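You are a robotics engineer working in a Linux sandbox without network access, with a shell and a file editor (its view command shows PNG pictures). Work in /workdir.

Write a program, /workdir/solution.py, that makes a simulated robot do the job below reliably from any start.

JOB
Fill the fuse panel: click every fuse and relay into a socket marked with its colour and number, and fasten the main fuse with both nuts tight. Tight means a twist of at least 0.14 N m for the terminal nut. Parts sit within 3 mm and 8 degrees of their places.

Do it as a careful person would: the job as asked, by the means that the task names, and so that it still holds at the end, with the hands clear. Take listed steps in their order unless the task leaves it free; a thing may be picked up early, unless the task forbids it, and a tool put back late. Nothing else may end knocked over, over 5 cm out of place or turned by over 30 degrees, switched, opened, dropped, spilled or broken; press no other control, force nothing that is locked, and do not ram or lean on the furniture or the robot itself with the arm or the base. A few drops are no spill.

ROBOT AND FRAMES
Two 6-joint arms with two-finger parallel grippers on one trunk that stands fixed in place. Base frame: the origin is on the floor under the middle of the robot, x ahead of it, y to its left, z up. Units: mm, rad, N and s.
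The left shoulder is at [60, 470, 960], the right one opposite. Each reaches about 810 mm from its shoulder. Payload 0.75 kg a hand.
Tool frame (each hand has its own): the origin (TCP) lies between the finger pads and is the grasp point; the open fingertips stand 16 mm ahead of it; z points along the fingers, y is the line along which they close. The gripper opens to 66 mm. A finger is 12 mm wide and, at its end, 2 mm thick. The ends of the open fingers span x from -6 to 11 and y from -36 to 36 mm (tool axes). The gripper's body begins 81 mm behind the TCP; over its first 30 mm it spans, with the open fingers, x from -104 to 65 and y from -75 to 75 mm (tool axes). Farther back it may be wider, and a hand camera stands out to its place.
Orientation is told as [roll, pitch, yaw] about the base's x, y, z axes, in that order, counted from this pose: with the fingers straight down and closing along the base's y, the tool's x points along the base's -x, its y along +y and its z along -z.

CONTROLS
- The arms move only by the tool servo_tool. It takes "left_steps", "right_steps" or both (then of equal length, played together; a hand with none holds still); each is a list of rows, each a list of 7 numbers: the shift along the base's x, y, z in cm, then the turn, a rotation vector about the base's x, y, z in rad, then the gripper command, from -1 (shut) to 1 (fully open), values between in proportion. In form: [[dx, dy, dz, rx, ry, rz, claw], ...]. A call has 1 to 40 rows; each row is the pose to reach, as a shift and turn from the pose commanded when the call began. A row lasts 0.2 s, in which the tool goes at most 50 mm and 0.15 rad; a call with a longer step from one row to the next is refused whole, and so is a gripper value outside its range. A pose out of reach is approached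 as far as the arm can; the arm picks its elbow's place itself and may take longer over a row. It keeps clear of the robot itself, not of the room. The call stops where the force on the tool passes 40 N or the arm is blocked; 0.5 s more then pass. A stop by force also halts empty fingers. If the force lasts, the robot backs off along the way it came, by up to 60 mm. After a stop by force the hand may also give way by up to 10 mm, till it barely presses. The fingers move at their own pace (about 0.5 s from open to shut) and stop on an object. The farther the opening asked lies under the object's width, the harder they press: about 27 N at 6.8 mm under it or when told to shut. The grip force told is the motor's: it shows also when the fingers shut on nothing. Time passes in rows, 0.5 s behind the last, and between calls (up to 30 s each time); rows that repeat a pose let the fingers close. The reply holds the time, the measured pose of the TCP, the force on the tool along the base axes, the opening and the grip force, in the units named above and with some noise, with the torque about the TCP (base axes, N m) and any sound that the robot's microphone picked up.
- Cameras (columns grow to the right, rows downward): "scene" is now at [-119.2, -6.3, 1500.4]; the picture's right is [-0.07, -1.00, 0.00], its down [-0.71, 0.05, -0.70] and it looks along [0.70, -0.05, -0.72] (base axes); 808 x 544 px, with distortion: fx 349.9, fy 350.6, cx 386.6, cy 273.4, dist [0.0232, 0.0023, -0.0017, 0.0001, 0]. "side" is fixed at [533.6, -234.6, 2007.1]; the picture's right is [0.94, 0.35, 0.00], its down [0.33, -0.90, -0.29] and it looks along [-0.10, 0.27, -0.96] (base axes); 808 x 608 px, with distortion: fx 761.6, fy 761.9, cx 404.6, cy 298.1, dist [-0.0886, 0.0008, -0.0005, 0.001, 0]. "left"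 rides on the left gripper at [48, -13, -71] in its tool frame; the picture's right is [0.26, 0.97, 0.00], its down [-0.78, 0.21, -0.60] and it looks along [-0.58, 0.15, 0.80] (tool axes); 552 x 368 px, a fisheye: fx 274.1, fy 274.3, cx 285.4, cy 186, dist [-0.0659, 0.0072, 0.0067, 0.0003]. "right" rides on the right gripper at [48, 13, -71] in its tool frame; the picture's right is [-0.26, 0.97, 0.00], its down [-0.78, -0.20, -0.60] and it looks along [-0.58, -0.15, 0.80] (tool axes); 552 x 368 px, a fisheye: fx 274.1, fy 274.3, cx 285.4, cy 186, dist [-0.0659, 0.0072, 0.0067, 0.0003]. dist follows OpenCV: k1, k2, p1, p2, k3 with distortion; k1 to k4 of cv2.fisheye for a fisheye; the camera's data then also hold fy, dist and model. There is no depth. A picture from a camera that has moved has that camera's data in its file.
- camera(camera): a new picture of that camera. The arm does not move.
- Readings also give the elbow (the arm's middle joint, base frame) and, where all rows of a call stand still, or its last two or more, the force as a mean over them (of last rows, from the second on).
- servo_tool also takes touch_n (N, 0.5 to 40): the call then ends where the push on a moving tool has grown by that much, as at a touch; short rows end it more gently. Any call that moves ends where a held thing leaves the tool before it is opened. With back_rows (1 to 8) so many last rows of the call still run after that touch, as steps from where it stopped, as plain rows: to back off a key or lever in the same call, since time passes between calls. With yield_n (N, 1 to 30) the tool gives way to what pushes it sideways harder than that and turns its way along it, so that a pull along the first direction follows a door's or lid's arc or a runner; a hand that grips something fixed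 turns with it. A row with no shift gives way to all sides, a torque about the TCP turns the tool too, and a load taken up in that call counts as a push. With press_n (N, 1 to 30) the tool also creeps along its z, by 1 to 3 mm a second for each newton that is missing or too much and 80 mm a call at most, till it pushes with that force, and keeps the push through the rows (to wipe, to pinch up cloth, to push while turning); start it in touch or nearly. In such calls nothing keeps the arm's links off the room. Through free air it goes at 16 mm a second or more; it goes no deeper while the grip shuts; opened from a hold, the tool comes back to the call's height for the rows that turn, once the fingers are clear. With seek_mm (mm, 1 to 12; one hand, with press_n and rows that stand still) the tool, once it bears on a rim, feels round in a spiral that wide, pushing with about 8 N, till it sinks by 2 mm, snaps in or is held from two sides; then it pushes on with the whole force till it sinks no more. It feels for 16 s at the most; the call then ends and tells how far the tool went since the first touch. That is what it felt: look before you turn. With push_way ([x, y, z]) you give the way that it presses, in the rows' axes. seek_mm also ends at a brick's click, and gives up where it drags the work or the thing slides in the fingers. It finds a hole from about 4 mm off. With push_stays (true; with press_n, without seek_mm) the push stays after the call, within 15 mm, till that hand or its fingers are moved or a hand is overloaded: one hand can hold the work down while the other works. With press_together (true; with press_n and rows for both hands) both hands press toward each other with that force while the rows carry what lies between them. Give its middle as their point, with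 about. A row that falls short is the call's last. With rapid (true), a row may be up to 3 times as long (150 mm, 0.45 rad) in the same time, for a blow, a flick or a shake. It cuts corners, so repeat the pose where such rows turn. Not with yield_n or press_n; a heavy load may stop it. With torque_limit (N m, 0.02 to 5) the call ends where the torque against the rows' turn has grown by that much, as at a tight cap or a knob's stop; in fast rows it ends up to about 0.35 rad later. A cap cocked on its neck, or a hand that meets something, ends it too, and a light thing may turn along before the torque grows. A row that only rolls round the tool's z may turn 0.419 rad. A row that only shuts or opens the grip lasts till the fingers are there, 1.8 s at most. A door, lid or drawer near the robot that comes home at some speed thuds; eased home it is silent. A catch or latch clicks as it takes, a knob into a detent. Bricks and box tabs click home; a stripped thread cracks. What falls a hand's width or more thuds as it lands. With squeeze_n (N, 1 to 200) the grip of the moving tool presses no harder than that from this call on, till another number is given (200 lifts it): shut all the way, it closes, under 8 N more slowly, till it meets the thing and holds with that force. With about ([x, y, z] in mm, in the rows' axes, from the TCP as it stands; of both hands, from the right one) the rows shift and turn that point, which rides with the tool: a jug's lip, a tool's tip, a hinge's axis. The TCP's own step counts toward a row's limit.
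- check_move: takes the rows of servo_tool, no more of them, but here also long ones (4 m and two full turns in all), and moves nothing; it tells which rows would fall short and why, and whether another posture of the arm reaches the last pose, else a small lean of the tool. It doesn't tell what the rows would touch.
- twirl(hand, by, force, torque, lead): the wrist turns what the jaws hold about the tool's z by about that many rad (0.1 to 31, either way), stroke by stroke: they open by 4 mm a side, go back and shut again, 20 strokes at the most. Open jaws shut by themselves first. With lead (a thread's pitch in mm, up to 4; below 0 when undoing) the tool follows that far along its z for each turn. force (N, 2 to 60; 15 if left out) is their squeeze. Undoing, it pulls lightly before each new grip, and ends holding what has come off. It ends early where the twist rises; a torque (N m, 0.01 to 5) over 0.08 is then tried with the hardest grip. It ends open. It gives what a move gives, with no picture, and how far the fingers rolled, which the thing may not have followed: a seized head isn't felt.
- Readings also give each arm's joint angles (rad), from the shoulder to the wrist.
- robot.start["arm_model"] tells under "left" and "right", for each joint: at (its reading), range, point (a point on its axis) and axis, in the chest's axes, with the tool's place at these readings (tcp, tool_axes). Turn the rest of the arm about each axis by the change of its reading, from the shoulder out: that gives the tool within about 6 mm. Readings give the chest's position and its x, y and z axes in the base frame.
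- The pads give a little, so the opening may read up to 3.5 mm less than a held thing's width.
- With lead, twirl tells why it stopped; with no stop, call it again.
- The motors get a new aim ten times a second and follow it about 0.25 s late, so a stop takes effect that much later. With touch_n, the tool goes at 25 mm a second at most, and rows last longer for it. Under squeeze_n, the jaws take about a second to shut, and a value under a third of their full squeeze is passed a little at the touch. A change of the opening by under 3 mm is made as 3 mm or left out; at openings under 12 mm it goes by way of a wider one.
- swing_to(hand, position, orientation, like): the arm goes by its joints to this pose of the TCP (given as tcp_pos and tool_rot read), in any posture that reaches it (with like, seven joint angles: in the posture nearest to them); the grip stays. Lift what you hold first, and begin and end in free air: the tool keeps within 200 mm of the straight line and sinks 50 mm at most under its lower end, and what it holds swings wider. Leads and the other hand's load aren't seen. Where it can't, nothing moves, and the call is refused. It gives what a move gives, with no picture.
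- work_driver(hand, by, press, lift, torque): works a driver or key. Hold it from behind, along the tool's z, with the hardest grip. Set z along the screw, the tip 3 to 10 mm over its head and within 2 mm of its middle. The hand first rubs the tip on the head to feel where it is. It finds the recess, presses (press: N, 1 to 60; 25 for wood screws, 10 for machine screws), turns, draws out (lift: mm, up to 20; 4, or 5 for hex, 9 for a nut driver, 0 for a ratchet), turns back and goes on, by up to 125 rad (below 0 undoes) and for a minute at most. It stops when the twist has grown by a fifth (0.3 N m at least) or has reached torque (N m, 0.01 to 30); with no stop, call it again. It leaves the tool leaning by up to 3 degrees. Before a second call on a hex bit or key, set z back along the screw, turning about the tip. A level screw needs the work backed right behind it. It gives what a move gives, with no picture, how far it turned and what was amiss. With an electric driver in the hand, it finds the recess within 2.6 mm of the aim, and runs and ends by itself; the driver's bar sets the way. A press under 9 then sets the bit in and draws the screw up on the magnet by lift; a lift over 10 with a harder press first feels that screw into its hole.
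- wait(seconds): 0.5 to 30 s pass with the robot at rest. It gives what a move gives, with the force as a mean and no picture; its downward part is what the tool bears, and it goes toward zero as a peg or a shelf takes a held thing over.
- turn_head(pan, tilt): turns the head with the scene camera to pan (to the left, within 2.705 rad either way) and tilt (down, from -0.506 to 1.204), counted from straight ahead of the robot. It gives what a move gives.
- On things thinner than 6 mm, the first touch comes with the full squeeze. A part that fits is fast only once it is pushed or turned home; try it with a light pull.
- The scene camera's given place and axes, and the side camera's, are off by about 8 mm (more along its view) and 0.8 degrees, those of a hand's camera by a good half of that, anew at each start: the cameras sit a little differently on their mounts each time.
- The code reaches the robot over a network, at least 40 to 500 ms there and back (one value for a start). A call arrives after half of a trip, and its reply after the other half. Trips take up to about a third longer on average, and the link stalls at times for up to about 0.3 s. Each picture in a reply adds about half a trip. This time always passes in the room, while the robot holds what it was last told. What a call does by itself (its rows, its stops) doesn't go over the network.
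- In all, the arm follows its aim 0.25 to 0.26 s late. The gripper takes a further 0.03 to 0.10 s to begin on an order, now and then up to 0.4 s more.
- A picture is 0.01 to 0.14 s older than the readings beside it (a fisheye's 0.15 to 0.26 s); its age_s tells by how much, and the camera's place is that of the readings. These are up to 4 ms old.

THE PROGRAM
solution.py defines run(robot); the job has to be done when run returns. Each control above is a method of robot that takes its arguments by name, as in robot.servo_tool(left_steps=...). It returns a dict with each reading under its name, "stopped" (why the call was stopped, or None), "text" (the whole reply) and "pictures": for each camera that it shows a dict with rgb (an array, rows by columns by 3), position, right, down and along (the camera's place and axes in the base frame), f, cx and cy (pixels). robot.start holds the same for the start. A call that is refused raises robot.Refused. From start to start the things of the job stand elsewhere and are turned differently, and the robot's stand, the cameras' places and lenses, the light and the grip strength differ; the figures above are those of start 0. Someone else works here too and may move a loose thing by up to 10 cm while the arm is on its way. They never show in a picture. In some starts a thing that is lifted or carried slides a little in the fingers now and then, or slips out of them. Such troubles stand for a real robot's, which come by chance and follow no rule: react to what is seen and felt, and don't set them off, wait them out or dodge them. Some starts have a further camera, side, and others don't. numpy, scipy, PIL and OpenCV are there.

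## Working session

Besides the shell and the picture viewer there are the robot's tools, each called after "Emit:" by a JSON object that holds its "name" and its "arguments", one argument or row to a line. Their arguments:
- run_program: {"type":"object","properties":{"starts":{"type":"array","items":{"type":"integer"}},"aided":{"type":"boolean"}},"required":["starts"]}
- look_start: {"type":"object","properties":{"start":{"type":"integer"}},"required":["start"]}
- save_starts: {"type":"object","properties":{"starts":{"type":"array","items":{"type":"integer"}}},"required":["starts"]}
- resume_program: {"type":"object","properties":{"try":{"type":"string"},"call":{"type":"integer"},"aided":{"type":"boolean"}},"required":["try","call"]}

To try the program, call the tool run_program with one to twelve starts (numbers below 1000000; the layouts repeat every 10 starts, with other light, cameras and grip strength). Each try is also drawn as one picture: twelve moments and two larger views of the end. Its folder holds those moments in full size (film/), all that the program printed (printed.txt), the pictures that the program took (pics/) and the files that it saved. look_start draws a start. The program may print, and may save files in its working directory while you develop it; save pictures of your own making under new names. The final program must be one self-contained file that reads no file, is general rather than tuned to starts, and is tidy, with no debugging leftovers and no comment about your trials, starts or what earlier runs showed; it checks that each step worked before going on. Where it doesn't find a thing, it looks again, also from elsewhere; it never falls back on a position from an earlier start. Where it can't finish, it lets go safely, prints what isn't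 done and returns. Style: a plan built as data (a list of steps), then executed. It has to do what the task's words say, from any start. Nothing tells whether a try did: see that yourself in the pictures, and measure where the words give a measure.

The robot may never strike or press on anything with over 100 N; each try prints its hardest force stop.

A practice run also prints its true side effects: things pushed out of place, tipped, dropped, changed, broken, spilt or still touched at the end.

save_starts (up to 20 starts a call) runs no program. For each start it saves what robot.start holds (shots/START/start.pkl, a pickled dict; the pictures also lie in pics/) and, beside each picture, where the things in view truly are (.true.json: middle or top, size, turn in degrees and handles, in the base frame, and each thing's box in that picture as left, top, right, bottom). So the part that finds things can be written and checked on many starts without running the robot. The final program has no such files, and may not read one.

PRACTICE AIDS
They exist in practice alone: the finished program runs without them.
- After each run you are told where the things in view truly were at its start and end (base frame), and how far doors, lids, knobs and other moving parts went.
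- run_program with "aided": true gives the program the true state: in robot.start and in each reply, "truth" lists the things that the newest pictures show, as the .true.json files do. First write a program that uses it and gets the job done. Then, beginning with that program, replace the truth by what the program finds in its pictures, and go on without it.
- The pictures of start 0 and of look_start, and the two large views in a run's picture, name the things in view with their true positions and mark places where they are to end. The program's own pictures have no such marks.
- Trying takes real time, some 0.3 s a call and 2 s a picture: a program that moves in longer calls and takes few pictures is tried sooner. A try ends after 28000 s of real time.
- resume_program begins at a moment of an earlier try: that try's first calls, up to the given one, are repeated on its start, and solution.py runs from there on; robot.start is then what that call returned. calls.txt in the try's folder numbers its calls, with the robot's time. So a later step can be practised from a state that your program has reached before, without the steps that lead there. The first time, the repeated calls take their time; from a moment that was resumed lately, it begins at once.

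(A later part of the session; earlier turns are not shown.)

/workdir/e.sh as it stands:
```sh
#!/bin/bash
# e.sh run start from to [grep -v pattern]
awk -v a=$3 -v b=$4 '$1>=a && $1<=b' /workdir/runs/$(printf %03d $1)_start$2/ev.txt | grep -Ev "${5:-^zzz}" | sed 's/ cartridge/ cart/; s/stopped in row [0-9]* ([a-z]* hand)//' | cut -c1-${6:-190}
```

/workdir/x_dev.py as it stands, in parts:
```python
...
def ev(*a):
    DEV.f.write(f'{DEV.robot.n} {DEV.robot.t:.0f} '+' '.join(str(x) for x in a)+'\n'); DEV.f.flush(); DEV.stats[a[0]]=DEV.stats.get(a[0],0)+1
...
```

View /workdir/v/o1.png

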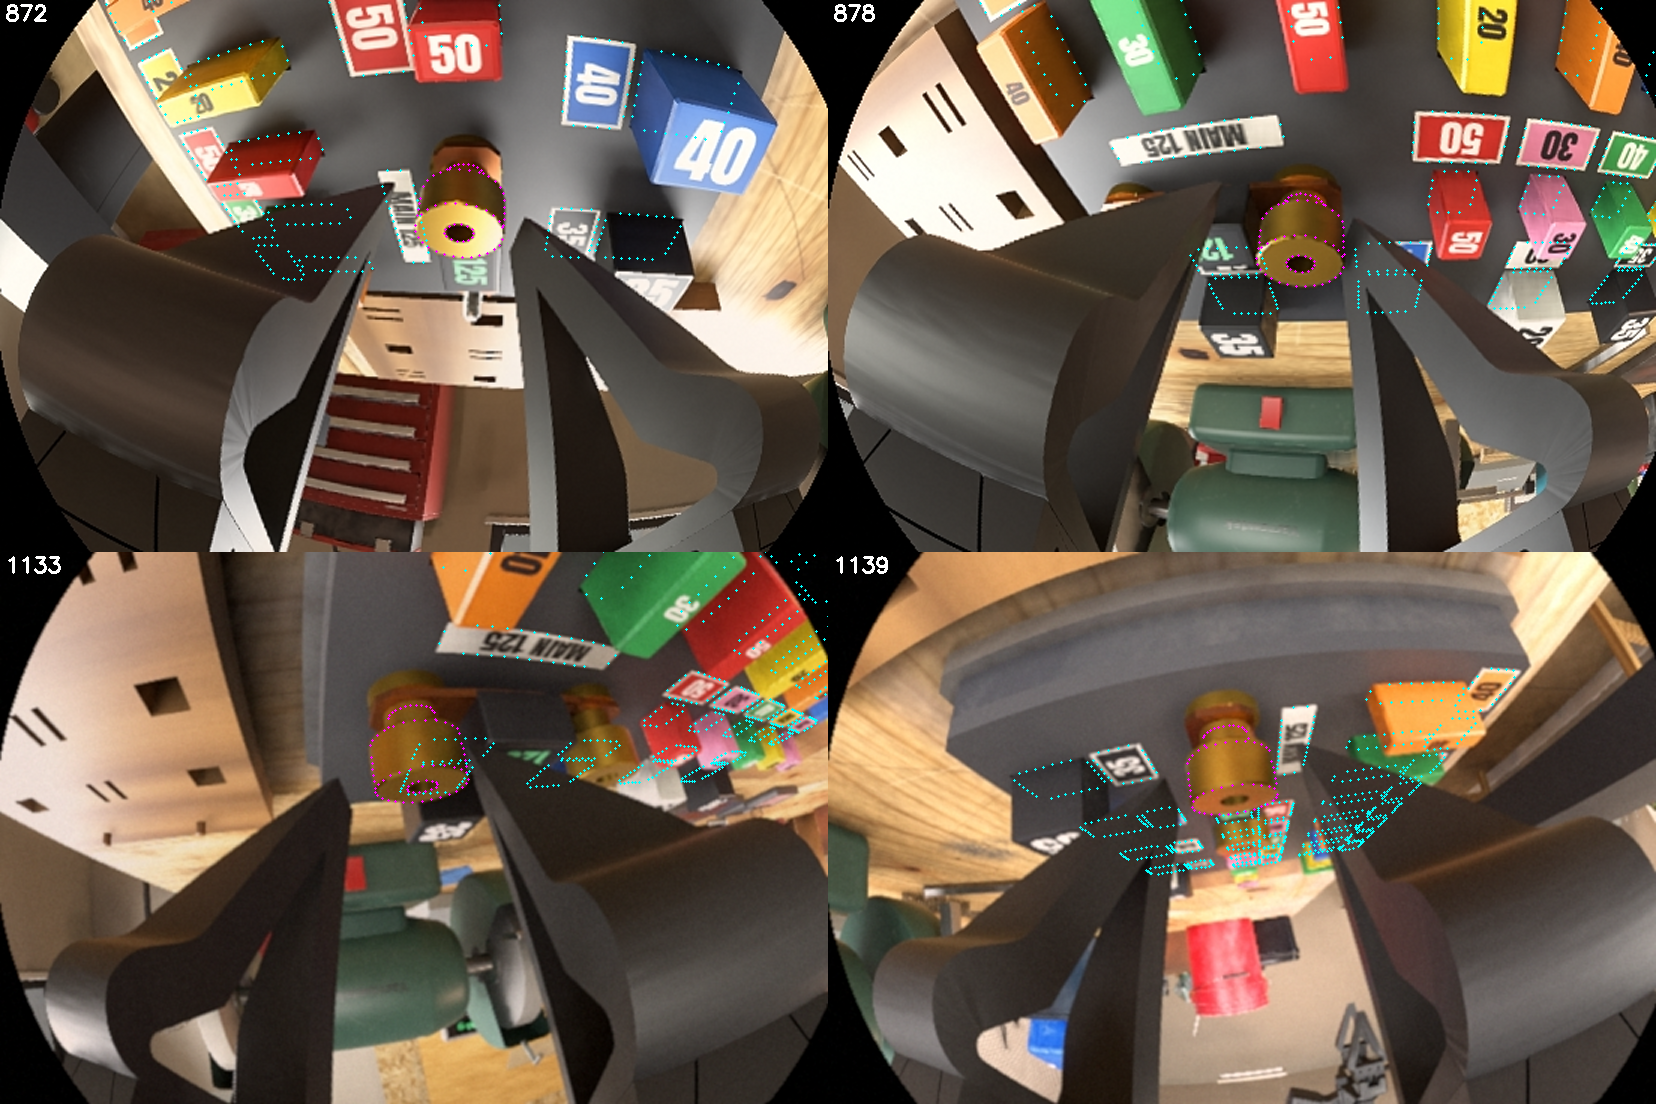

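```bash
cd /workdir; python3 - <<'E'
import glob,re
for d in sorted(glob.glob('runs/0*_start*/ev.txt')):
    cur=None;out=[]
    for l in open(d):
        e=l.split()
        if len(e)<3: continue
        if e[2]=='strokes': cur=[' '.join(e[3:]),[],[]]; out.append(cur)
        if e[2]=='stroke' and cur is not None and e[5].startswith('tw'):
            try: z=float(e[3][1:]); tw=float(e[5][2:])
            except: continue
            (cur[2] if z<7.5 else cur[1]).append(tw)
        if e[2]=='probe': print('   ',l[:170].strip())
    import numpy as np
    for c in out:
        if len(c[1])>5: print(d[5:17],c[0],len(c[1]),'base %.2f'%np.median(c[1]),' '.join('%.0f'%(100*x) for x in c[2]))
E
```

```text
014_start26/ left lean23l az-0 13 31 31 base 0.09 5 20 11 24 25 27
014_start26/ left lean27l az-0 11 31 23 base 0.09 
014_start29/ left lean23l az-0 13 31 31 base 0.08 0 19 26
014_start29/ left lean23l az-0 12 31 32 base 0.04 3 7 -1 5 29 25 26
    1004 2282 probe 0.08 False None -0.09,0.08,0.12 tw0.18 az-1.00
    1008 2295 probe 0.14 True None -0.09,0.03,0.22 tw0.23 az-1.00
    1012 2304 probe 0.18 True None -0.04,0.06,0.27 tw0.32 az-1.00
    1016 2314 probe 0.22 True None -0.08,0.05,0.25 tw0.28 az-1.00
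    1020 2323 probe 0.27 True None 0.01,-0.02,0.13 tw0.11 az-1.01
    1024 2332 probe 0.33 True None 0.10,0.03,0.17 tw0.21 az-1.00
015_start30/ left lean39l az-0 11 31 37 base 0.11 33 34
015_start30/ right lean43l az-0 13 31 28 base -0.04 -0 -4 -2 21 11 21 19 16 13 17 11 20 18 9 14 18 17 16 21 10
    817 1926 probe 0.08 False None 0.06,-0.06,0.12 tw0.11 az-1.20
    822 1936 probe 0.14 True stopped in row 7 (left hand): the torque grew by the amount asked; the commanded pose is now the measured one 0.06,0.05,-0.17 tw-0.15 az-0.75
    827 1946 probe 0.18 True stopped in row 7 (left hand): the torque grew by the amount asked; the commanded pose is now the measured one -0.03,0.11,-0.20 tw-0.16 az-0.73
    831 1956 probe 0.22 True None 0.06,-0.11,0.06 tw0.03 az-1.19
    835 1967 probe 0.27 True None 0.06,-0.11,0.02 tw-0.01 az-1.19
    839 1978 probe 0.33 True None 0.06,-0.14,0.07 tw0.03 az-1.19
015_start34/ left lean23l az-0 13 31 32 base 0.11 43 36 33
    1119 2428 probe 0.08 False None -0.11,0.03,0.12 tw0.13 az-1.00
    1124 2437 probe 0.14 True stopped in row 9 (left hand): the torque grew by the amount asked; the commanded pose is now the measured one 0.08,-0.01,-0.21 tw-0.21 az-0.97
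    1128 2446 probe 0.18 True None -0.08,-0.06,0.38 tw0.32 az-1.00
    1132 2454 probe 0.22 True None -0.07,-0.07,0.40 tw0.34 az-0.99
    1136 2466 probe 0.27 True None 0.08,-0.08,0.08 tw0.03 az-1.02
    1140 2475 probe 0.33 True None 0.00,0.00,0.39 tw0.39 az-1.00
    1332 2831 probe 0.08 False stopped in row 9 (right hand): the torque grew by the amount asked; the commanded pose is now the measured one -0.14,0.23,0.04 tw-0.01 az-0.89
    1337 2838 probe 0.14 True stopped in row 3 (right hand): the torque grew by the amount asked; the commanded pose is now the measured one 0.09,-0.01,-0.13 tw-0.13 az-0.26
    1342 2844 probe 0.18 True stopped in row 3 (right hand): the torque grew by the amount asked; the commanded pose is now the measured one 0.17,-0.01,-0.24 tw-0.26 az-0.27
    1347 2850 probe 0.22 True stopped in row 4 (right hand): the torque grew by the amount asked; the commanded pose is now the measured one 0.07,-0.02,-0.26 tw-0.25 az-0.29
    1352 2856 probe 0.27 True stopped in row 4 (right hand): the torque grew by the amount asked; the commanded pose is now the measured one 0.09,-0.10,-0.23 tw-0.15 az-0.30
    1357 2863 probe 0.33 True stopped in row 4 (right hand): the torque grew by the amount asked; the commanded pose is now the measured one 0.11,-0.02,-0.20 tw-0.21 az-0.36
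015_start35/ left lean39l az-0 11 31 37 base 0.08 20 19 34
015_start35/ right lean43l az-0 13 31 28 base -0.04 -4 -14 -13 12 19 25 30 26
    1058 2715 probe 0.08 False None -0.01,-0.03,0.12 tw0.11 az-1.20
    1063 2724 probe 0.14 True stopped in row 6 (left hand): the torque grew by the amount asked; the commanded pose is now the measured one 0.08,0.15,-0.14 tw-0.10 az-0.52
    1068 2733 probe 0.18 True stopped in row 6 (left hand): the torque grew by the amount asked; the commanded pose is now the measured one 0.05,0.14,-0.11 tw-0.06 az-0.61
    1072 2744 probe 0.22 True None 0.03,-0.19,0.15 tw0.09 az-1.19
    1076 2755 probe 0.27 True None -0.08,-0.15,0.17 tw0.11 az-1.19
    1080 2766 probe 0.33 True None -0.10,-0.12,0.16 tw0.10 az-1.19
    1294 3204 probe 0.08 False None -0.04,0.05,0.15 tw0.16 az-1.00
    1299 3216 probe 0.14 True stopped in row 7 (left hand): the torque grew by the amount asked; the commanded pose is now the measured one 0.20,0.19,-0.30 tw-0.19 az-0.71
    1304 3230 probe 0.18 True stopped in row 7 (left hand): the torque grew by the amount asked; the commanded pose is now the measured one 0.25,0.14,-0.32 tw-0.23 az-0.69
    1309 3239 probe 0.22 True stopped in row 7 (left hand): the torque grew by the amount asked; the commanded pose is now the measured one 0.01,0.08,-0.29 tw-0.25 az-0.75
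    1314 3253 probe 0.27 True stopped in row 7 (left hand): the torque grew by the amount asked; the commanded pose is now the measured one -0.03,0.04,-0.24 tw-0.22 az-0.73
    1319 3267 probe 0.33 True stopped in row 8 (left hand): the torque grew by the amount asked; the commanded pose is now the measured one 0.03,0.09,-0.29 tw-0.24 az-0.78
015_start37/ left lean23l az-0 13 31 31 base 0.14 12 21 14 11 29 38 39 35
015_start37/ left lean27l az-0 11 31 32 base 0.10 10 9 11 6 14 34 165 90 64
    986 2367 probe 0.08 False None -0.07,-0.02,0.14 tw0.12 az-1.20
    991 2375 probe 0.14 True stopped in row 3 (left hand): the torque grew by the amount asked; the commanded pose is now the measured one 0.12,0.18,-0.22 tw-0.19 az-0.23
    996 2382 probe 0.18 True stopped in row 4 (left hand): the torque grew by the amount asked; the commanded pose is now the measured one 0.13,0.13,-0.14 tw-0.12 az-0.29
    1000 2390 probe 0.22 True None 0.12,0.17,0.14 tw0.22 az-1.20
    1004 2401 probe 0.27 True None 0.02,-0.09,0.22 tw0.19 az-1.18
    1008 2412 probe 0.33 True None -0.02,-0.04,0.21 tw0.19 az-1.20
    1229 2842 probe 0.08 False None -0.05,0.06,0.12 tw0.14 az-1.00
    1234 2855 probe 0.14 True stopped in row 6 (left hand): the torque grew by the amount asked; the commanded pose is now the measured one 0.00,0.14,-0.27 tw-0.20 az-0.50
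    1239 2868 probe 0.18 True stopped in row 6 (left hand): the torque grew by the amount asked; the commanded pose is now the measured one 0.07,0.15,-0.22 tw-0.14 az-0.55
    1244 2881 probe 0.22 True stopped in row 7 (left hand): the torque grew by the amount asked; the commanded pose is now the measured one 0.00,0.16,-0.23 tw-0.15 az-0.80
    1249 2897 probe 0.27 True stopped in row 8 (left hand): the torque grew by the amount asked; the commanded pose is now the measured one 0.22,0.23,-0.27 tw-0.12 az-0.88
    1254 2912 probe 0.33 True stopped in row 8 (left hand): the torque grew by the amount asked; the commanded pose is now the measured one 0.25,0.20,-0.32 tw-0.18 az-0.90
015_start38/ left lean23l az-0 13 31 31 base 0.02 -1 11 11 18 11 17 16 27 21 25 19
015_start38/ left lean27l az-0 11 31 30 base 0.13 5 18 6 5 15 7 17 18 68 66
016_start33/ left lean47l az-0 9 31 40 base 0.00 -9 -6 -5 -5 5 11 3 -3 26 16 22
016_start33/ right lean39l az-0 11 31 35 base 0.01 -2 27 21 14 22
016_start35/ left lean31l az-0 13 31 28 base 0.06 1 -1 4 2 35 32 23
016_start35/ right lean39l az-0 13 31 26 base 0.01 8 -0 4 0 13 17 21 22
030_start40/ left lean35l az-0 14 31 27 base 0.04 11 8 18 41 48 47
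030_start40/ right lean39l az-0 13 31 28 base -0.03 0 -3 5 29 26 39
030_start41/ left lean23l az-0 16 31 23 base 0.04 7 8 11 7 31 28 -6
030_start41/ right lean39l az-0 14 31 29 base -0.03 7 26 21 22
030_start43/ left lean47l az-0 9 31 40 base -0.02 2 -4 13 2 5 -6 -9 5 -2 18 16 8 20 4
030_start45/ left lean35l az-0 13 31 28 base 0.04 0 -4 7 -0 41 -4 31 23
030_start45/ right lean39l az-0 13 31 29 base -0.01 -1 0 16 17 16
030_start47/ right lean39l az-0 14 31 25 base -0.04 -3 25 18 16 15
030_start48/ left lean23l az-0 16 31 23 base 0.05 5 7 9 17 2
030_start48/ right lean39l az-0 14 31 26 base 0.00 -0 -0 21 16 12 17 7 8 11 5 7 9 9 11 11 11 15 17 28 18 21
```

```bash
cd /workdir; ./e.sh 30 47 49 300 '^zzz' 200 | head -90
```

```text
49 152 STEP read the labels
49 152 STEP find the parts
108 237 detect green blade 1.08,1.04 104,311,-28 -0.00,1.00,-0.00
108 237 detect yellow blade 1.31 142,34,-26 -0.00,1.00,-0.00
108 237 undetected blue blade 0.92,0.42,0.42
108 237 undetected orange blade 0.91,0.58
108 237 undetected yellow blade 0.84,0.47
108 237 detect red blade 1.05 56,377,-29 0.00,1.00,0.00
108 237 detect green blade 1.04 153,258,-24 0.00,1.00,0.00
108 237 undetected orange blade 0.91,0.58
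108 237 detect pink cart 1.04,0.75,0.63 59,-173,-10 -0.00,-0.00,1.00
108 237 undetected yellow cart 0.83
108 237 undetected green cart 0.80
108 237 undetected pink cart 0.75
108 237 undetected red cart 0.82,0.80,0.65
108 237 undetected black relay 0.89,0.61,0.54
108 237 detect white relay 0.95,0.82,0.72 6,-178,1 -0.01,-0.01,1.00
108 237 undetected blue relay 0.51
108 237 undetected black relay 0.89,0.61,0.54
108 237 undetected black main 0.55
108 237 undetected brass nut 0.85,0.81
108 237 undetected brass nut 0.85,0.81
108 237 detect blue blade 0.92 -115,282,-26 0.00,1.00,-0.00
108 237 detect orange blade 0.91,0.58,0.54 32,301,-29 -0.00,1.00,0.00
108 237 detect yellow blade 0.84,0.78,0.78 -94,358,-24 0.00,1.00,-0.00
108 237 detect orange blade 0.78,0.63,0.58 -48,145,-25 0.01,1.00,-0.04
108 237 detect yellow cart 0.83,0.53,0.49 122,-264,-13 0.00,-0.00,1.00
108 237 detect green cart 0.80,0.71,0.63 9,-227,-13 -0.00,-0.00,1.00
108 237 detect pink cart 0.75,0.52,0.47 66,-270,-12 0.00,-0.00,1.00
108 237 detect red cart 0.82,0.80,0.65 114,-169,-13 0.00,-0.00,1.00
108 237 detect black relay 0.88,0.80,0.74 63,-221,0 -0.00,0.01,1.00
108 237 undetected blue relay 
108 237 undetected black relay 0.72,0.67,0.65
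108 237 detect black main 0.91,0.91,0.86 131,183,-10 -0.37,-0.09,0.92
108 237 detect brass nut 0.85,0.81,0.81 166,-183,1 0.00,0.00,1.00
108 237 detect brass nut 0.81,0.79,0.78 172,-244,-1 0.00,-0.00,1.00
108 237 stock 28 ['5,216@0', '83,-220@4'] ['blue relay', 'black relay']
165 357 TRACKFAIL yellow blade 103/216 4.2,-0.8,-0.4 -0.1,-0.0,2.8 
165 357 TRACKFAIL orange blade 102/193 -0.0,-0.8,-1.1 7.7,2.7,0.0 panel 477/522 1.1,0.1,-0.5
165 357 TRACKFAIL yellow cart 65/124 -3.4,-0.9,-0.2 -0.1,0.0,0.6 panel 112/164 0.7,1.1,-0.7
165 357 TRACKFAIL red cart 60/123 -1.7,-0.9,1.3 -0.0,-0.0,4.3 
165 357 TRACKFAIL black relay 121/220 -0.9,-0.6,-0.3 0.1,-0.3,-1.0 panel 112/164 0.7,1.1,-0.7
165 357 track black main 100/133 -0.1,-0.7,-0.5 -1.2,0.7,2.6 panel 410/432 0.4,1.3,-0.2
165 357 undetected yellow blade 0.85,0.54
165 357 undetected orange blade 0.57,0.00,0.00
165 357 undetected yellow cart 0.69
165 357 undetected red cart 0.86,0.62
165 357 undetected black relay 0.92,0.89,0.88
165 357 undetected blue relay 
165 357 undetected black relay 0.92,0.89,0.88
165 357 undetected blue relay 
165 357 detect black relay 0.92,0.89,0.82 63,-221,1 -0.00,0.01,1.00
165 357 stock 27 ['4,216@0', '85,-219@4'] ['black relay', 'blue relay']
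165 357 STEP click a blade into socket 8
165 357 pick orange blade left 29 33,302,-24 lean48l az156 sl25 -> -48,-98,-7 lean42h az90 last
168 397 track orange blade 61/63 4.3,1.9,0.9 0.0,0.3,0.2 
170 398 track orange blade 53/59 -0.2,-0.1,0.3 0.1,0.2,-0.1 
172 401 grip op 27.8 F 29.1 36.1,304.7,-22.4
174 403 gauge orange blade 42/43 d-1.0 n1 -0.5,-0.1,-0.9 -0.1,-0.3,0.2 op 27.8 
177 409 gauge orange blade 38/43 d-0.7 n1 0.3,-0.1,-0.0 -0.0,-1.2,0.1 op 27.8 panel 111/126 -1.4,1.1,0.1
180 421 press orange blade lean48h az93 0.3,-0.0,12.7 -0.1,-0.0,-0.0 => -0.6,0.9,8.3 -5.0,-1.8,1.0   F -1,0,0 sank
180 421 LIFTOFF orange blade
182 423 gauge orange blade 40/42 d1.4 n1 -0.3,0.0,0.3 0.0,-0.4,-0.2 op 27.8 panel 95/109 1.1,-1.0,-1.1
185 425 gauge orange blade 41/42 d1.3 n1 -0.2,-0.0,0.2 -0.2,-0.6,0.2 op 27.8 panel 106/120 -2.0,1.0,0.7
188 436 press orange blade lean46h az89 -0.2,-1.9,14.6 -0.3,-0.3,-0.1 => -0.9,2.5,8.8 -2.3,-0.3,-1.3   F -2,2,0 sank
188 436 LIFTOFF orange blade
190 438 gauge orange blade 41/45 d-2.2 n1 0.2,-0.0,-0.5 0.1,-0.7,-0.2 op 27.8 panel 100/114 2.0,-1.1,-1.9
193 440 gauge orange blade 33/45 d-1.2 n1 -0.2,-0.0,-0.4 -0.0,-0.8,0.0 op 27.8 panel 101/115 -1.8,0.6,0.2
196 452 press orange blade lean51h az93 -0.1,0.8,14.3 -0.2,-0.1,-0.4 => -1.6,5.7,9.0 -5.3,-2.2,0.4   F -1,1,-1 sank
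196 452 LIFTOFF orange blade
198 454 gauge orange blade 45/51 d-0.5 n1 0.0,0.0,-0.1 -0.1,-0.3,0.2 op 27.8 panel 90/105 1.7,-0.5,-0.9
201 456 gauge orange blade 41/42 d5.5 n1 -0.1,-0.0,1.3 0.1,1.4,-0.1 op 27.8 panel 83/113 -1.9,1.0,-0.3
204 467 press orange blade lean47h az94 0.5,-2.1,18.6 -0.7,0.0,0.0 => -2.9,6.0,11.5 -2.8,-1.3,2.1   F -2,1,-1 sank
204 467 LIFTOFF orange blade
206 469 gauge orange blade 29/45 d-1.4 n1 -0.1,0.0,-0.5 0.0,-0.0,-0.0 op 27.8 panel 108/123 2.2,-0.8,-1.1
209 471 gauge orange blade 30/44 d0.3 n1 0.0,-0.1,0.1 -0.0,-0.1,0.1 op 27.8 panel 103/117 -1.9,-0.9,-1.0
212 484 press orange blade lean48h az93 -0.7,4.0,11.8 0.1,-0.4,-0.4 => -1.0,13.0,7.2 -3.7,-1.7,0.5   F 2,-3,2 sank
214 488 press orange blade lean44h az90 -1.0,13.0,7.2 -3.7,-1.7,0.5 => -2.6,14.9,-0.2 0.0,0.1,-0.4  plain F -12,10,37 
215 491 STOP : the force on the tool passed its limit at 42 N (the readings are from after the stop); the commanded pose is now the measured one
217 493 press orange blade lean45h az90 -2.6,14.9,-0.2 0.0,0.1,-0.4 => -2.6,14.9,-0.1 -0.3,-0.0,-0.3  plain F -2,2,1 
217 493 LIFTOFF orange blade
219 495 gauge orange blade 32/48 d-6.8 n1 1.0,0.1,-1.6 0.0,0.0,-0.0 op 27.8 panel 139/156 1.8,1.0,-0.5
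222 497 gauge orange blade 35/48 d-4.2 n1 0.3,0.1,-0.6 0.0,-0.1,0.0 op 27.8 panel 100/114 -0.4,0.5,-0.6
225 516 press orange blade lean47h az90 0.8,-4.0,12.5 0.2,-0.2,-0.2 => -11.2,-2.6,1.8 -2.5,-1.4,-1.3   F 2,-5,12 
227 520 press orange blade lean45h az90 -11.2,-2.6,1.8 -2.5,-1.4,-1.3 => -11.4,-2.3,1.2 -0.5,0.9,0.7  plain F -3,4,34 
228 523 STOP : the force on the tool passed its limit at 40 N (the readings are from after the stop); the commanded pose is now the measured one
230 525 press orange blade lean45h az90 -11.4,-2.3,1.2 -0.5,0.9,0.7 => -11.2,-2.5,1.1 -0.6,1.0,0.8  plain F -1,1,1 
230 525 LIFTOFF orange blade
232 527 gauge orange blade 30/45 d0.6 n1 -0.9,0.0,-0.2 0.4,0.3,-0.7 op 27.8 panel 95/111 0.3,-0.1,-0.6
232 527 ASIDE orange blade
```

```bash
cd /workdir; cat src/k_job.py
```

```text
# ----------------------------------------------------------------------------------------------
# The job: looking.
# ----------------------------------------------------------------------------------------------

class Eyes:
    """Keeps the picture of the bench up to date."""

    def __init__(self, robot):
        self.robot = robot
        self.arms = [Arm(robot, "left"), Arm(robot, "right")]
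        self.room = Room()
        self.panel_guess = None             # the panel's pose as the scene camera has it
        self.busy = None                    # the arm that is over the bench
        self.views = []                     # the pictures of the latest search

    def withdraw(self, arm):
        travel(arm, self.room, inv(arm.base) @ arm.rest, None if arm.load else FULL_OPENING)

    def use(self, arm):
        """Sends the other arm back to its resting place."""
        if self.busy not in (None, arm):
            self.withdraw(self.busy)
        self.busy = arm

    def spot_panel(self):
        for pan, tilt in ((None, None), (0.15, 0.85), (-0.3, 0.85), (0.5, 0.85)):
            if pan is not None:
                self.robot.turn_head(pan=pan, tilt=tilt)
            score, T = find_panel(View(self.robot.camera(camera="scene")["pictures"]["scene"]))
            if score > 0.45:
                return T
        raise Trouble("the panel is not to be seen")

    def find_panel(self):
        for arm in self.arms:
            arm.anchor()
            arm.learn(arm.follow(arm.arc(arm.q, arm.joints_for(arm.rest)), 38, FULL_OPENING))
        self.panel_guess = self.spot_panel()
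        for arm in self.arms:
            arm.base = self.panel_guess

    def follow_panel(self, M):
        """Moves the world with the panel, whose pose has become M; what stands beside the panel stays behind."""
        B = pose(rz(heading(M[:3, 0])), M[:3, 3] * (1, 1, 0))
        self.panel_guess = self.panel_guess @ B
        for arm in self.arms:
            arm.base = arm.base @ B
        for view in self.views:
            view.T = view.T @ B
        self.room.area, *self.room.holders = (solid.at(inv(B)) for solid in [self.room.area, *self.room.holders])
        for part in self.room.parts:
            if part.T is not None and self.room.height(part.middle) < -1:
                part.T = inv(B) @ part.T

    def recheck_panel(self, arm):
        """Looks at the panel from above; if it is not where it was, finds it again from afar."""
        for afar in (False, True):
            if afar:
                self.withdraw(arm)
                self.follow_panel(inv(self.panel_guess) @ self.spot_panel())
            travel(arm, self.room, vantage(arm, self.room, (0, 0, 0), 170)[0])
            if self.look(arm).placed:
                return
        raise Trouble("the panel is not to be made out")

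    def approach(self, arm, T, opening):
        """Goes to a pose over the panel, and makes sure that the panel is where it is thought to be."""
        self.use(arm)
        for _ in range(2):
            travel(arm, self.room, T, opening)
            if self.look(arm).placed:
                return
            self.recheck_panel(arm)
        raise Trouble("the panel is not to be made out from close by")

    def calibrate(self, side):
        """Looks at the panel in postures as unlike each other as can be, till the arm knows where its hand is."""
        arm = self.arms[side == "right"]
        self.use(arm)
        views = []
        while len(arm.sightings) < 9 and len(views) < 16:
            count = len(arm.sightings)
            target = np.array([25 * np.cos(2.4 * len(views)), 20 * arm.sign + 45 * np.sin(2.4 * len(views)), 0])
            T, cost = vantages(arm, self.room, target, 160 if count < 4 else 135)
            q = arm.joints_for(T) * (6, 4, 3, 1.5, 1.5, 0.5)
            if views:
                known = np.array([view.q for view in views]) * (6, 4, 3, 1.5, 1.5, 0.5)
                cost = 0.35 * cost - norm(q[:, None] - known, axis=2).min(1)
            travel(arm, self.room, T[cost.argmin()], (FULL_OPENING, 16.0)[len(views) % 2])
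            views.append(arm.look())
            near, turn = (14, 0.04) if count == 0 else (5, 0.025) if count < 4 else (2, 0.01)
            fit = fit_panel(arm, views[-1], [near] * 3 + [turn] * 3, wide=True)
            if fit.support > 0.5 and fit.good > 80:
                record_sighting(arm, views[-1], fit)
                arm.calibrate(self.panel_guess)
        if len(arm.sightings) < 6:
            raise Trouble(f"the {side} camera does not make out the panel")
        fit_fingers(arm, views)
        arm.calibrate(self.panel_guess)
        for view in views:
            arm.locate(view)
        arm.neutral = panel_grey(views)
        for view in views:
            view.neutral = arm.neutral
        self.views += views

    def read_labels(self):
        """Reads what belongs in each socket; that is also the list of the parts to look for."""
        self.room.labels, self.views = read_labels(self.views), []
        self.room.parts = [Part(kind, colour) for (kind, _, _), colour in zip(SOCKETS, self.room.labels)]
        self.room.parts += [Part("main", "black"), Part("nut", "brass"), Part("nut", "brass")]

    def look(self, arm):
        """Takes a picture and sets it, and the hand's pose, right by the panel if that shows."""
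        view = arm.look()
        if arm.load:
            arm.load.T = view.tool @ arm.load.H
        solids = self.room.solids()[2:]
        fit = fit_panel(arm, view, [1.5] * 3 + [0.006] * 3, solids)
        if fit.seen > 35 and fit.support < 0.6:
            wide = fit_panel(arm, view, [6] * 3 + [0.03] * 3, solids, wide=True)
            fit = wide if wide.good > 1.3 * fit.good else fit
        view.placed = fit.good > 30 and fit.support > (0.55 if fit.good > 60 else 0.85)
        view.misplaced = fit.seen > 150 and fit.support < 0.35
        if view.placed:
            tool = twist(untwist(view.tool @ inv(fit.X)))
            arm.place(view.q, tool)
            if self.room.unseen and fit.good > 60 and len(arm.sightings) < 30:
                record_sighting(arm, view, fit)
                arm.calibrate(self.panel_guess)
            elif fit.good > 60 and norm((inv(arm.local) @ tool - tool)[:2, 3]) > (3 if fit.good > 150 else 6):
                self.follow_panel(inv(arm.local))
            arm.place(view.q, tool)
            arm.locate(view)
        return view

    def scan(self, arm, P, times=2, distance=190.0):
        """Takes pictures till each of these points of the bench has shown in `times` of them, or cannot."""
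        eyes, counts = [], np.zeros(len(P))
        while (counts < times).any():
            wanting = P[counts < times]
            nearest = wanting[np.argmin(arm.sign * wanting[:, 1] + 0.3 * np.abs(wanting[:, 0]))]
            T, _ = vantage(arm, self.room, wanting[norm(wanting - nearest, axis=1) < 130].mean(0), distance, eyes)
            gained = np.zeros(len(P), bool)
            if T is not None:
                self.use(arm)
                travel(arm, self.room, T, FULL_OPENING)
                self.views.append(self.look(arm))
                eyes.append(self.views[-1].eye)
                gained = shows(self.views[-1], P, self.room.supports()[1:])
            counts += gained
            counts[~gained & (norm(P - nearest, axis=1) < 45)] += 1

    def survey(self, middle=(0, 0), radius=np.inf, distance=190.0):
        """Looks over the bench round a place, each arm on its side."""
        P = apply(self.room.area.T, ground(np.arange(-160, 161, 20), np.arange(-400, 401, 20), 0)).reshape(-1, 3)
        P[:, 2] = self.room.height(P) + 9
        P = P[norm(P[:, :2] - middle[:2], axis=1) < radius]
        self.views, split = [], 0 if radius > 200 else -1000 * np.sign(middle[1] + 40)
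        for arm in sorted(self.arms, key=lambda arm: arm is not self.busy):
            self.scan(arm, P[arm.sign * (P[:, 1] - split) > 0], 2, distance)

    def find_parts(self):
        for distance in (190, 150):
            self.survey(distance=distance)
            self.take_stock([part for part in self.room.parts if part.T is None], LIKELY)
            if len(self.room.holders) == 2 and all(part.T is not None for part in self.room.parts):
                break
        self.room.unseen = 0.0

    def check_holders(self):
        """Finds the holders or sets their places right; what stands on a holder goes with it."""
        room = self.room
        for sign in (1, -1):
            old = next((holder for holder in room.holders if holder.T[1, 3] * sign > 0), None)
            new, fit = fit_holder(old, self.views, [room.panel]) if old else (None, None)
            if old is None or (fit.seen > 150 and fit.support < 0.28):
                new = find_holder(self.views, sign, room)
            elif fit.good < 100:
                new = None
            if new and old:
                M = min((new.T @ pose(rz(turn)) @ inv(old.T) for turn in (0, np.pi)), key=lambda M: -M[0, 0])
                for part in self.loose():
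                    if part.T is not None and old.distance(part.middle * (1, 1, 0) + BENCH * EZ) < 1:
                        part.T = M @ part.T
            if new:
                room.holders = [holder for holder in room.holders if holder is not old] + [new]

    def loose(self):
        return [part for part in self.room.parts if part.home is None and part.H is None]

    def take_stock(self, wanted, least):
        """Brings the places of things up to date. A wanted part must show; another is kept unless it shows elsewhere."""
        self.check_holders()
        unsure = {}
        for part in sorted(self.loose(), key=lambda part: list(SOLIDS).index(part.kind)):
            views = [] if part.T is None else self.views_of(part)
            if part.T is None or ((views or part in wanted) and not self.track(part, views)):
                unsure[part], part.T = part.T, None
        for part in unsure:
            detect(part, self.views, self.room, SURE, thorough=False)
        for part, T in unsure.items():
            if part.T is None and part in wanted:
                detect(part, self.views, self.room, least)
        for part, T in unsure.items():
            if part.T is None and part not in wanted and T is not None:
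                part.T = T if self.room.vacant((T @ SOLIDS[part.kind][0].T)[:3, 3], part) else None
        for part in self.loose():
            if part.T is not None:
                part.T = shift(0, 0, max(0, BENCH - apply(part.T, part.points(99))[:, 2].min())) @ part.T

    def views_of(self, part):
        """The three nearest pictures in which most of the part shows."""
        P, solids = apply(part.T, part.points(6)), self.room.solids(part)
        clear = [view for view in self.views if shows(view, P[P[:, 2] > part.middle[2]], solids).mean() > 0.7]
        return sorted(clear, key=lambda view: norm(view.eye - part.middle))[:3]

    def track(self, part, views, scale=1.0, least=0.55):
        """Refines the pose of a part that rests; False if the pictures do not bear it out."""
        doubt = np.multiply(LEVEL_DOUBT, (scale, scale, 1.3, 1, 1, scale))
        if not part.level:
            doubt[2:5] = 2 * scale, 0.05 * scale, 0.05 * scale
        T, fit = fit_part(part.kind, part.T, views, self.room.solids(part), shift(part.middle), doubt)
        if fit.good > least * (fit.seen + 5):
            part.T = T
        return part.T is T

    def find(self, part, near, closely=True):
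        """Looks for a part that may not be where it was thought to be, farther and farther round that place."""
        rounds = (45, 130, 0.82), (130, 170, 0.82), (np.inf, 190, 0.82), (np.inf, 150, LIKELY)
        for radius, distance, least in rounds[not closely:]:
            self.survey(near, radius, distance)
            self.take_stock([part], least)
            if part.T is not None:
                return
        raise Trouble(f"the {part.name} is not to be found")
```

```bash
cd /workdir; python3 ov.py full 30 47 177 182 209 219 2>&1 | tail -1; cp v/o.png v/o1.png; ls runs/030_start47/ | grep -v pkl; cat runs/030_start47/pics/000_left.json
```

```text
calls.txt
ev.txt
film
film.png
pics
printed.txt
solution.py
{"position": [289.1, 283.3, 1174.4], "right": [-0.2519, 0.9677, 0.0127], "down": [0.7855, 0.1968, 0.5868], "along": [0.5653, 0.1578, -0.8096], "f": 274.1, "cx": 285.4, "cy": 186.0, "fy": 274.3, "dist": [-0.0659, 0.0072, 0.0067, 0.0003], "model": "fisheye", "age_s": 0.233}
```

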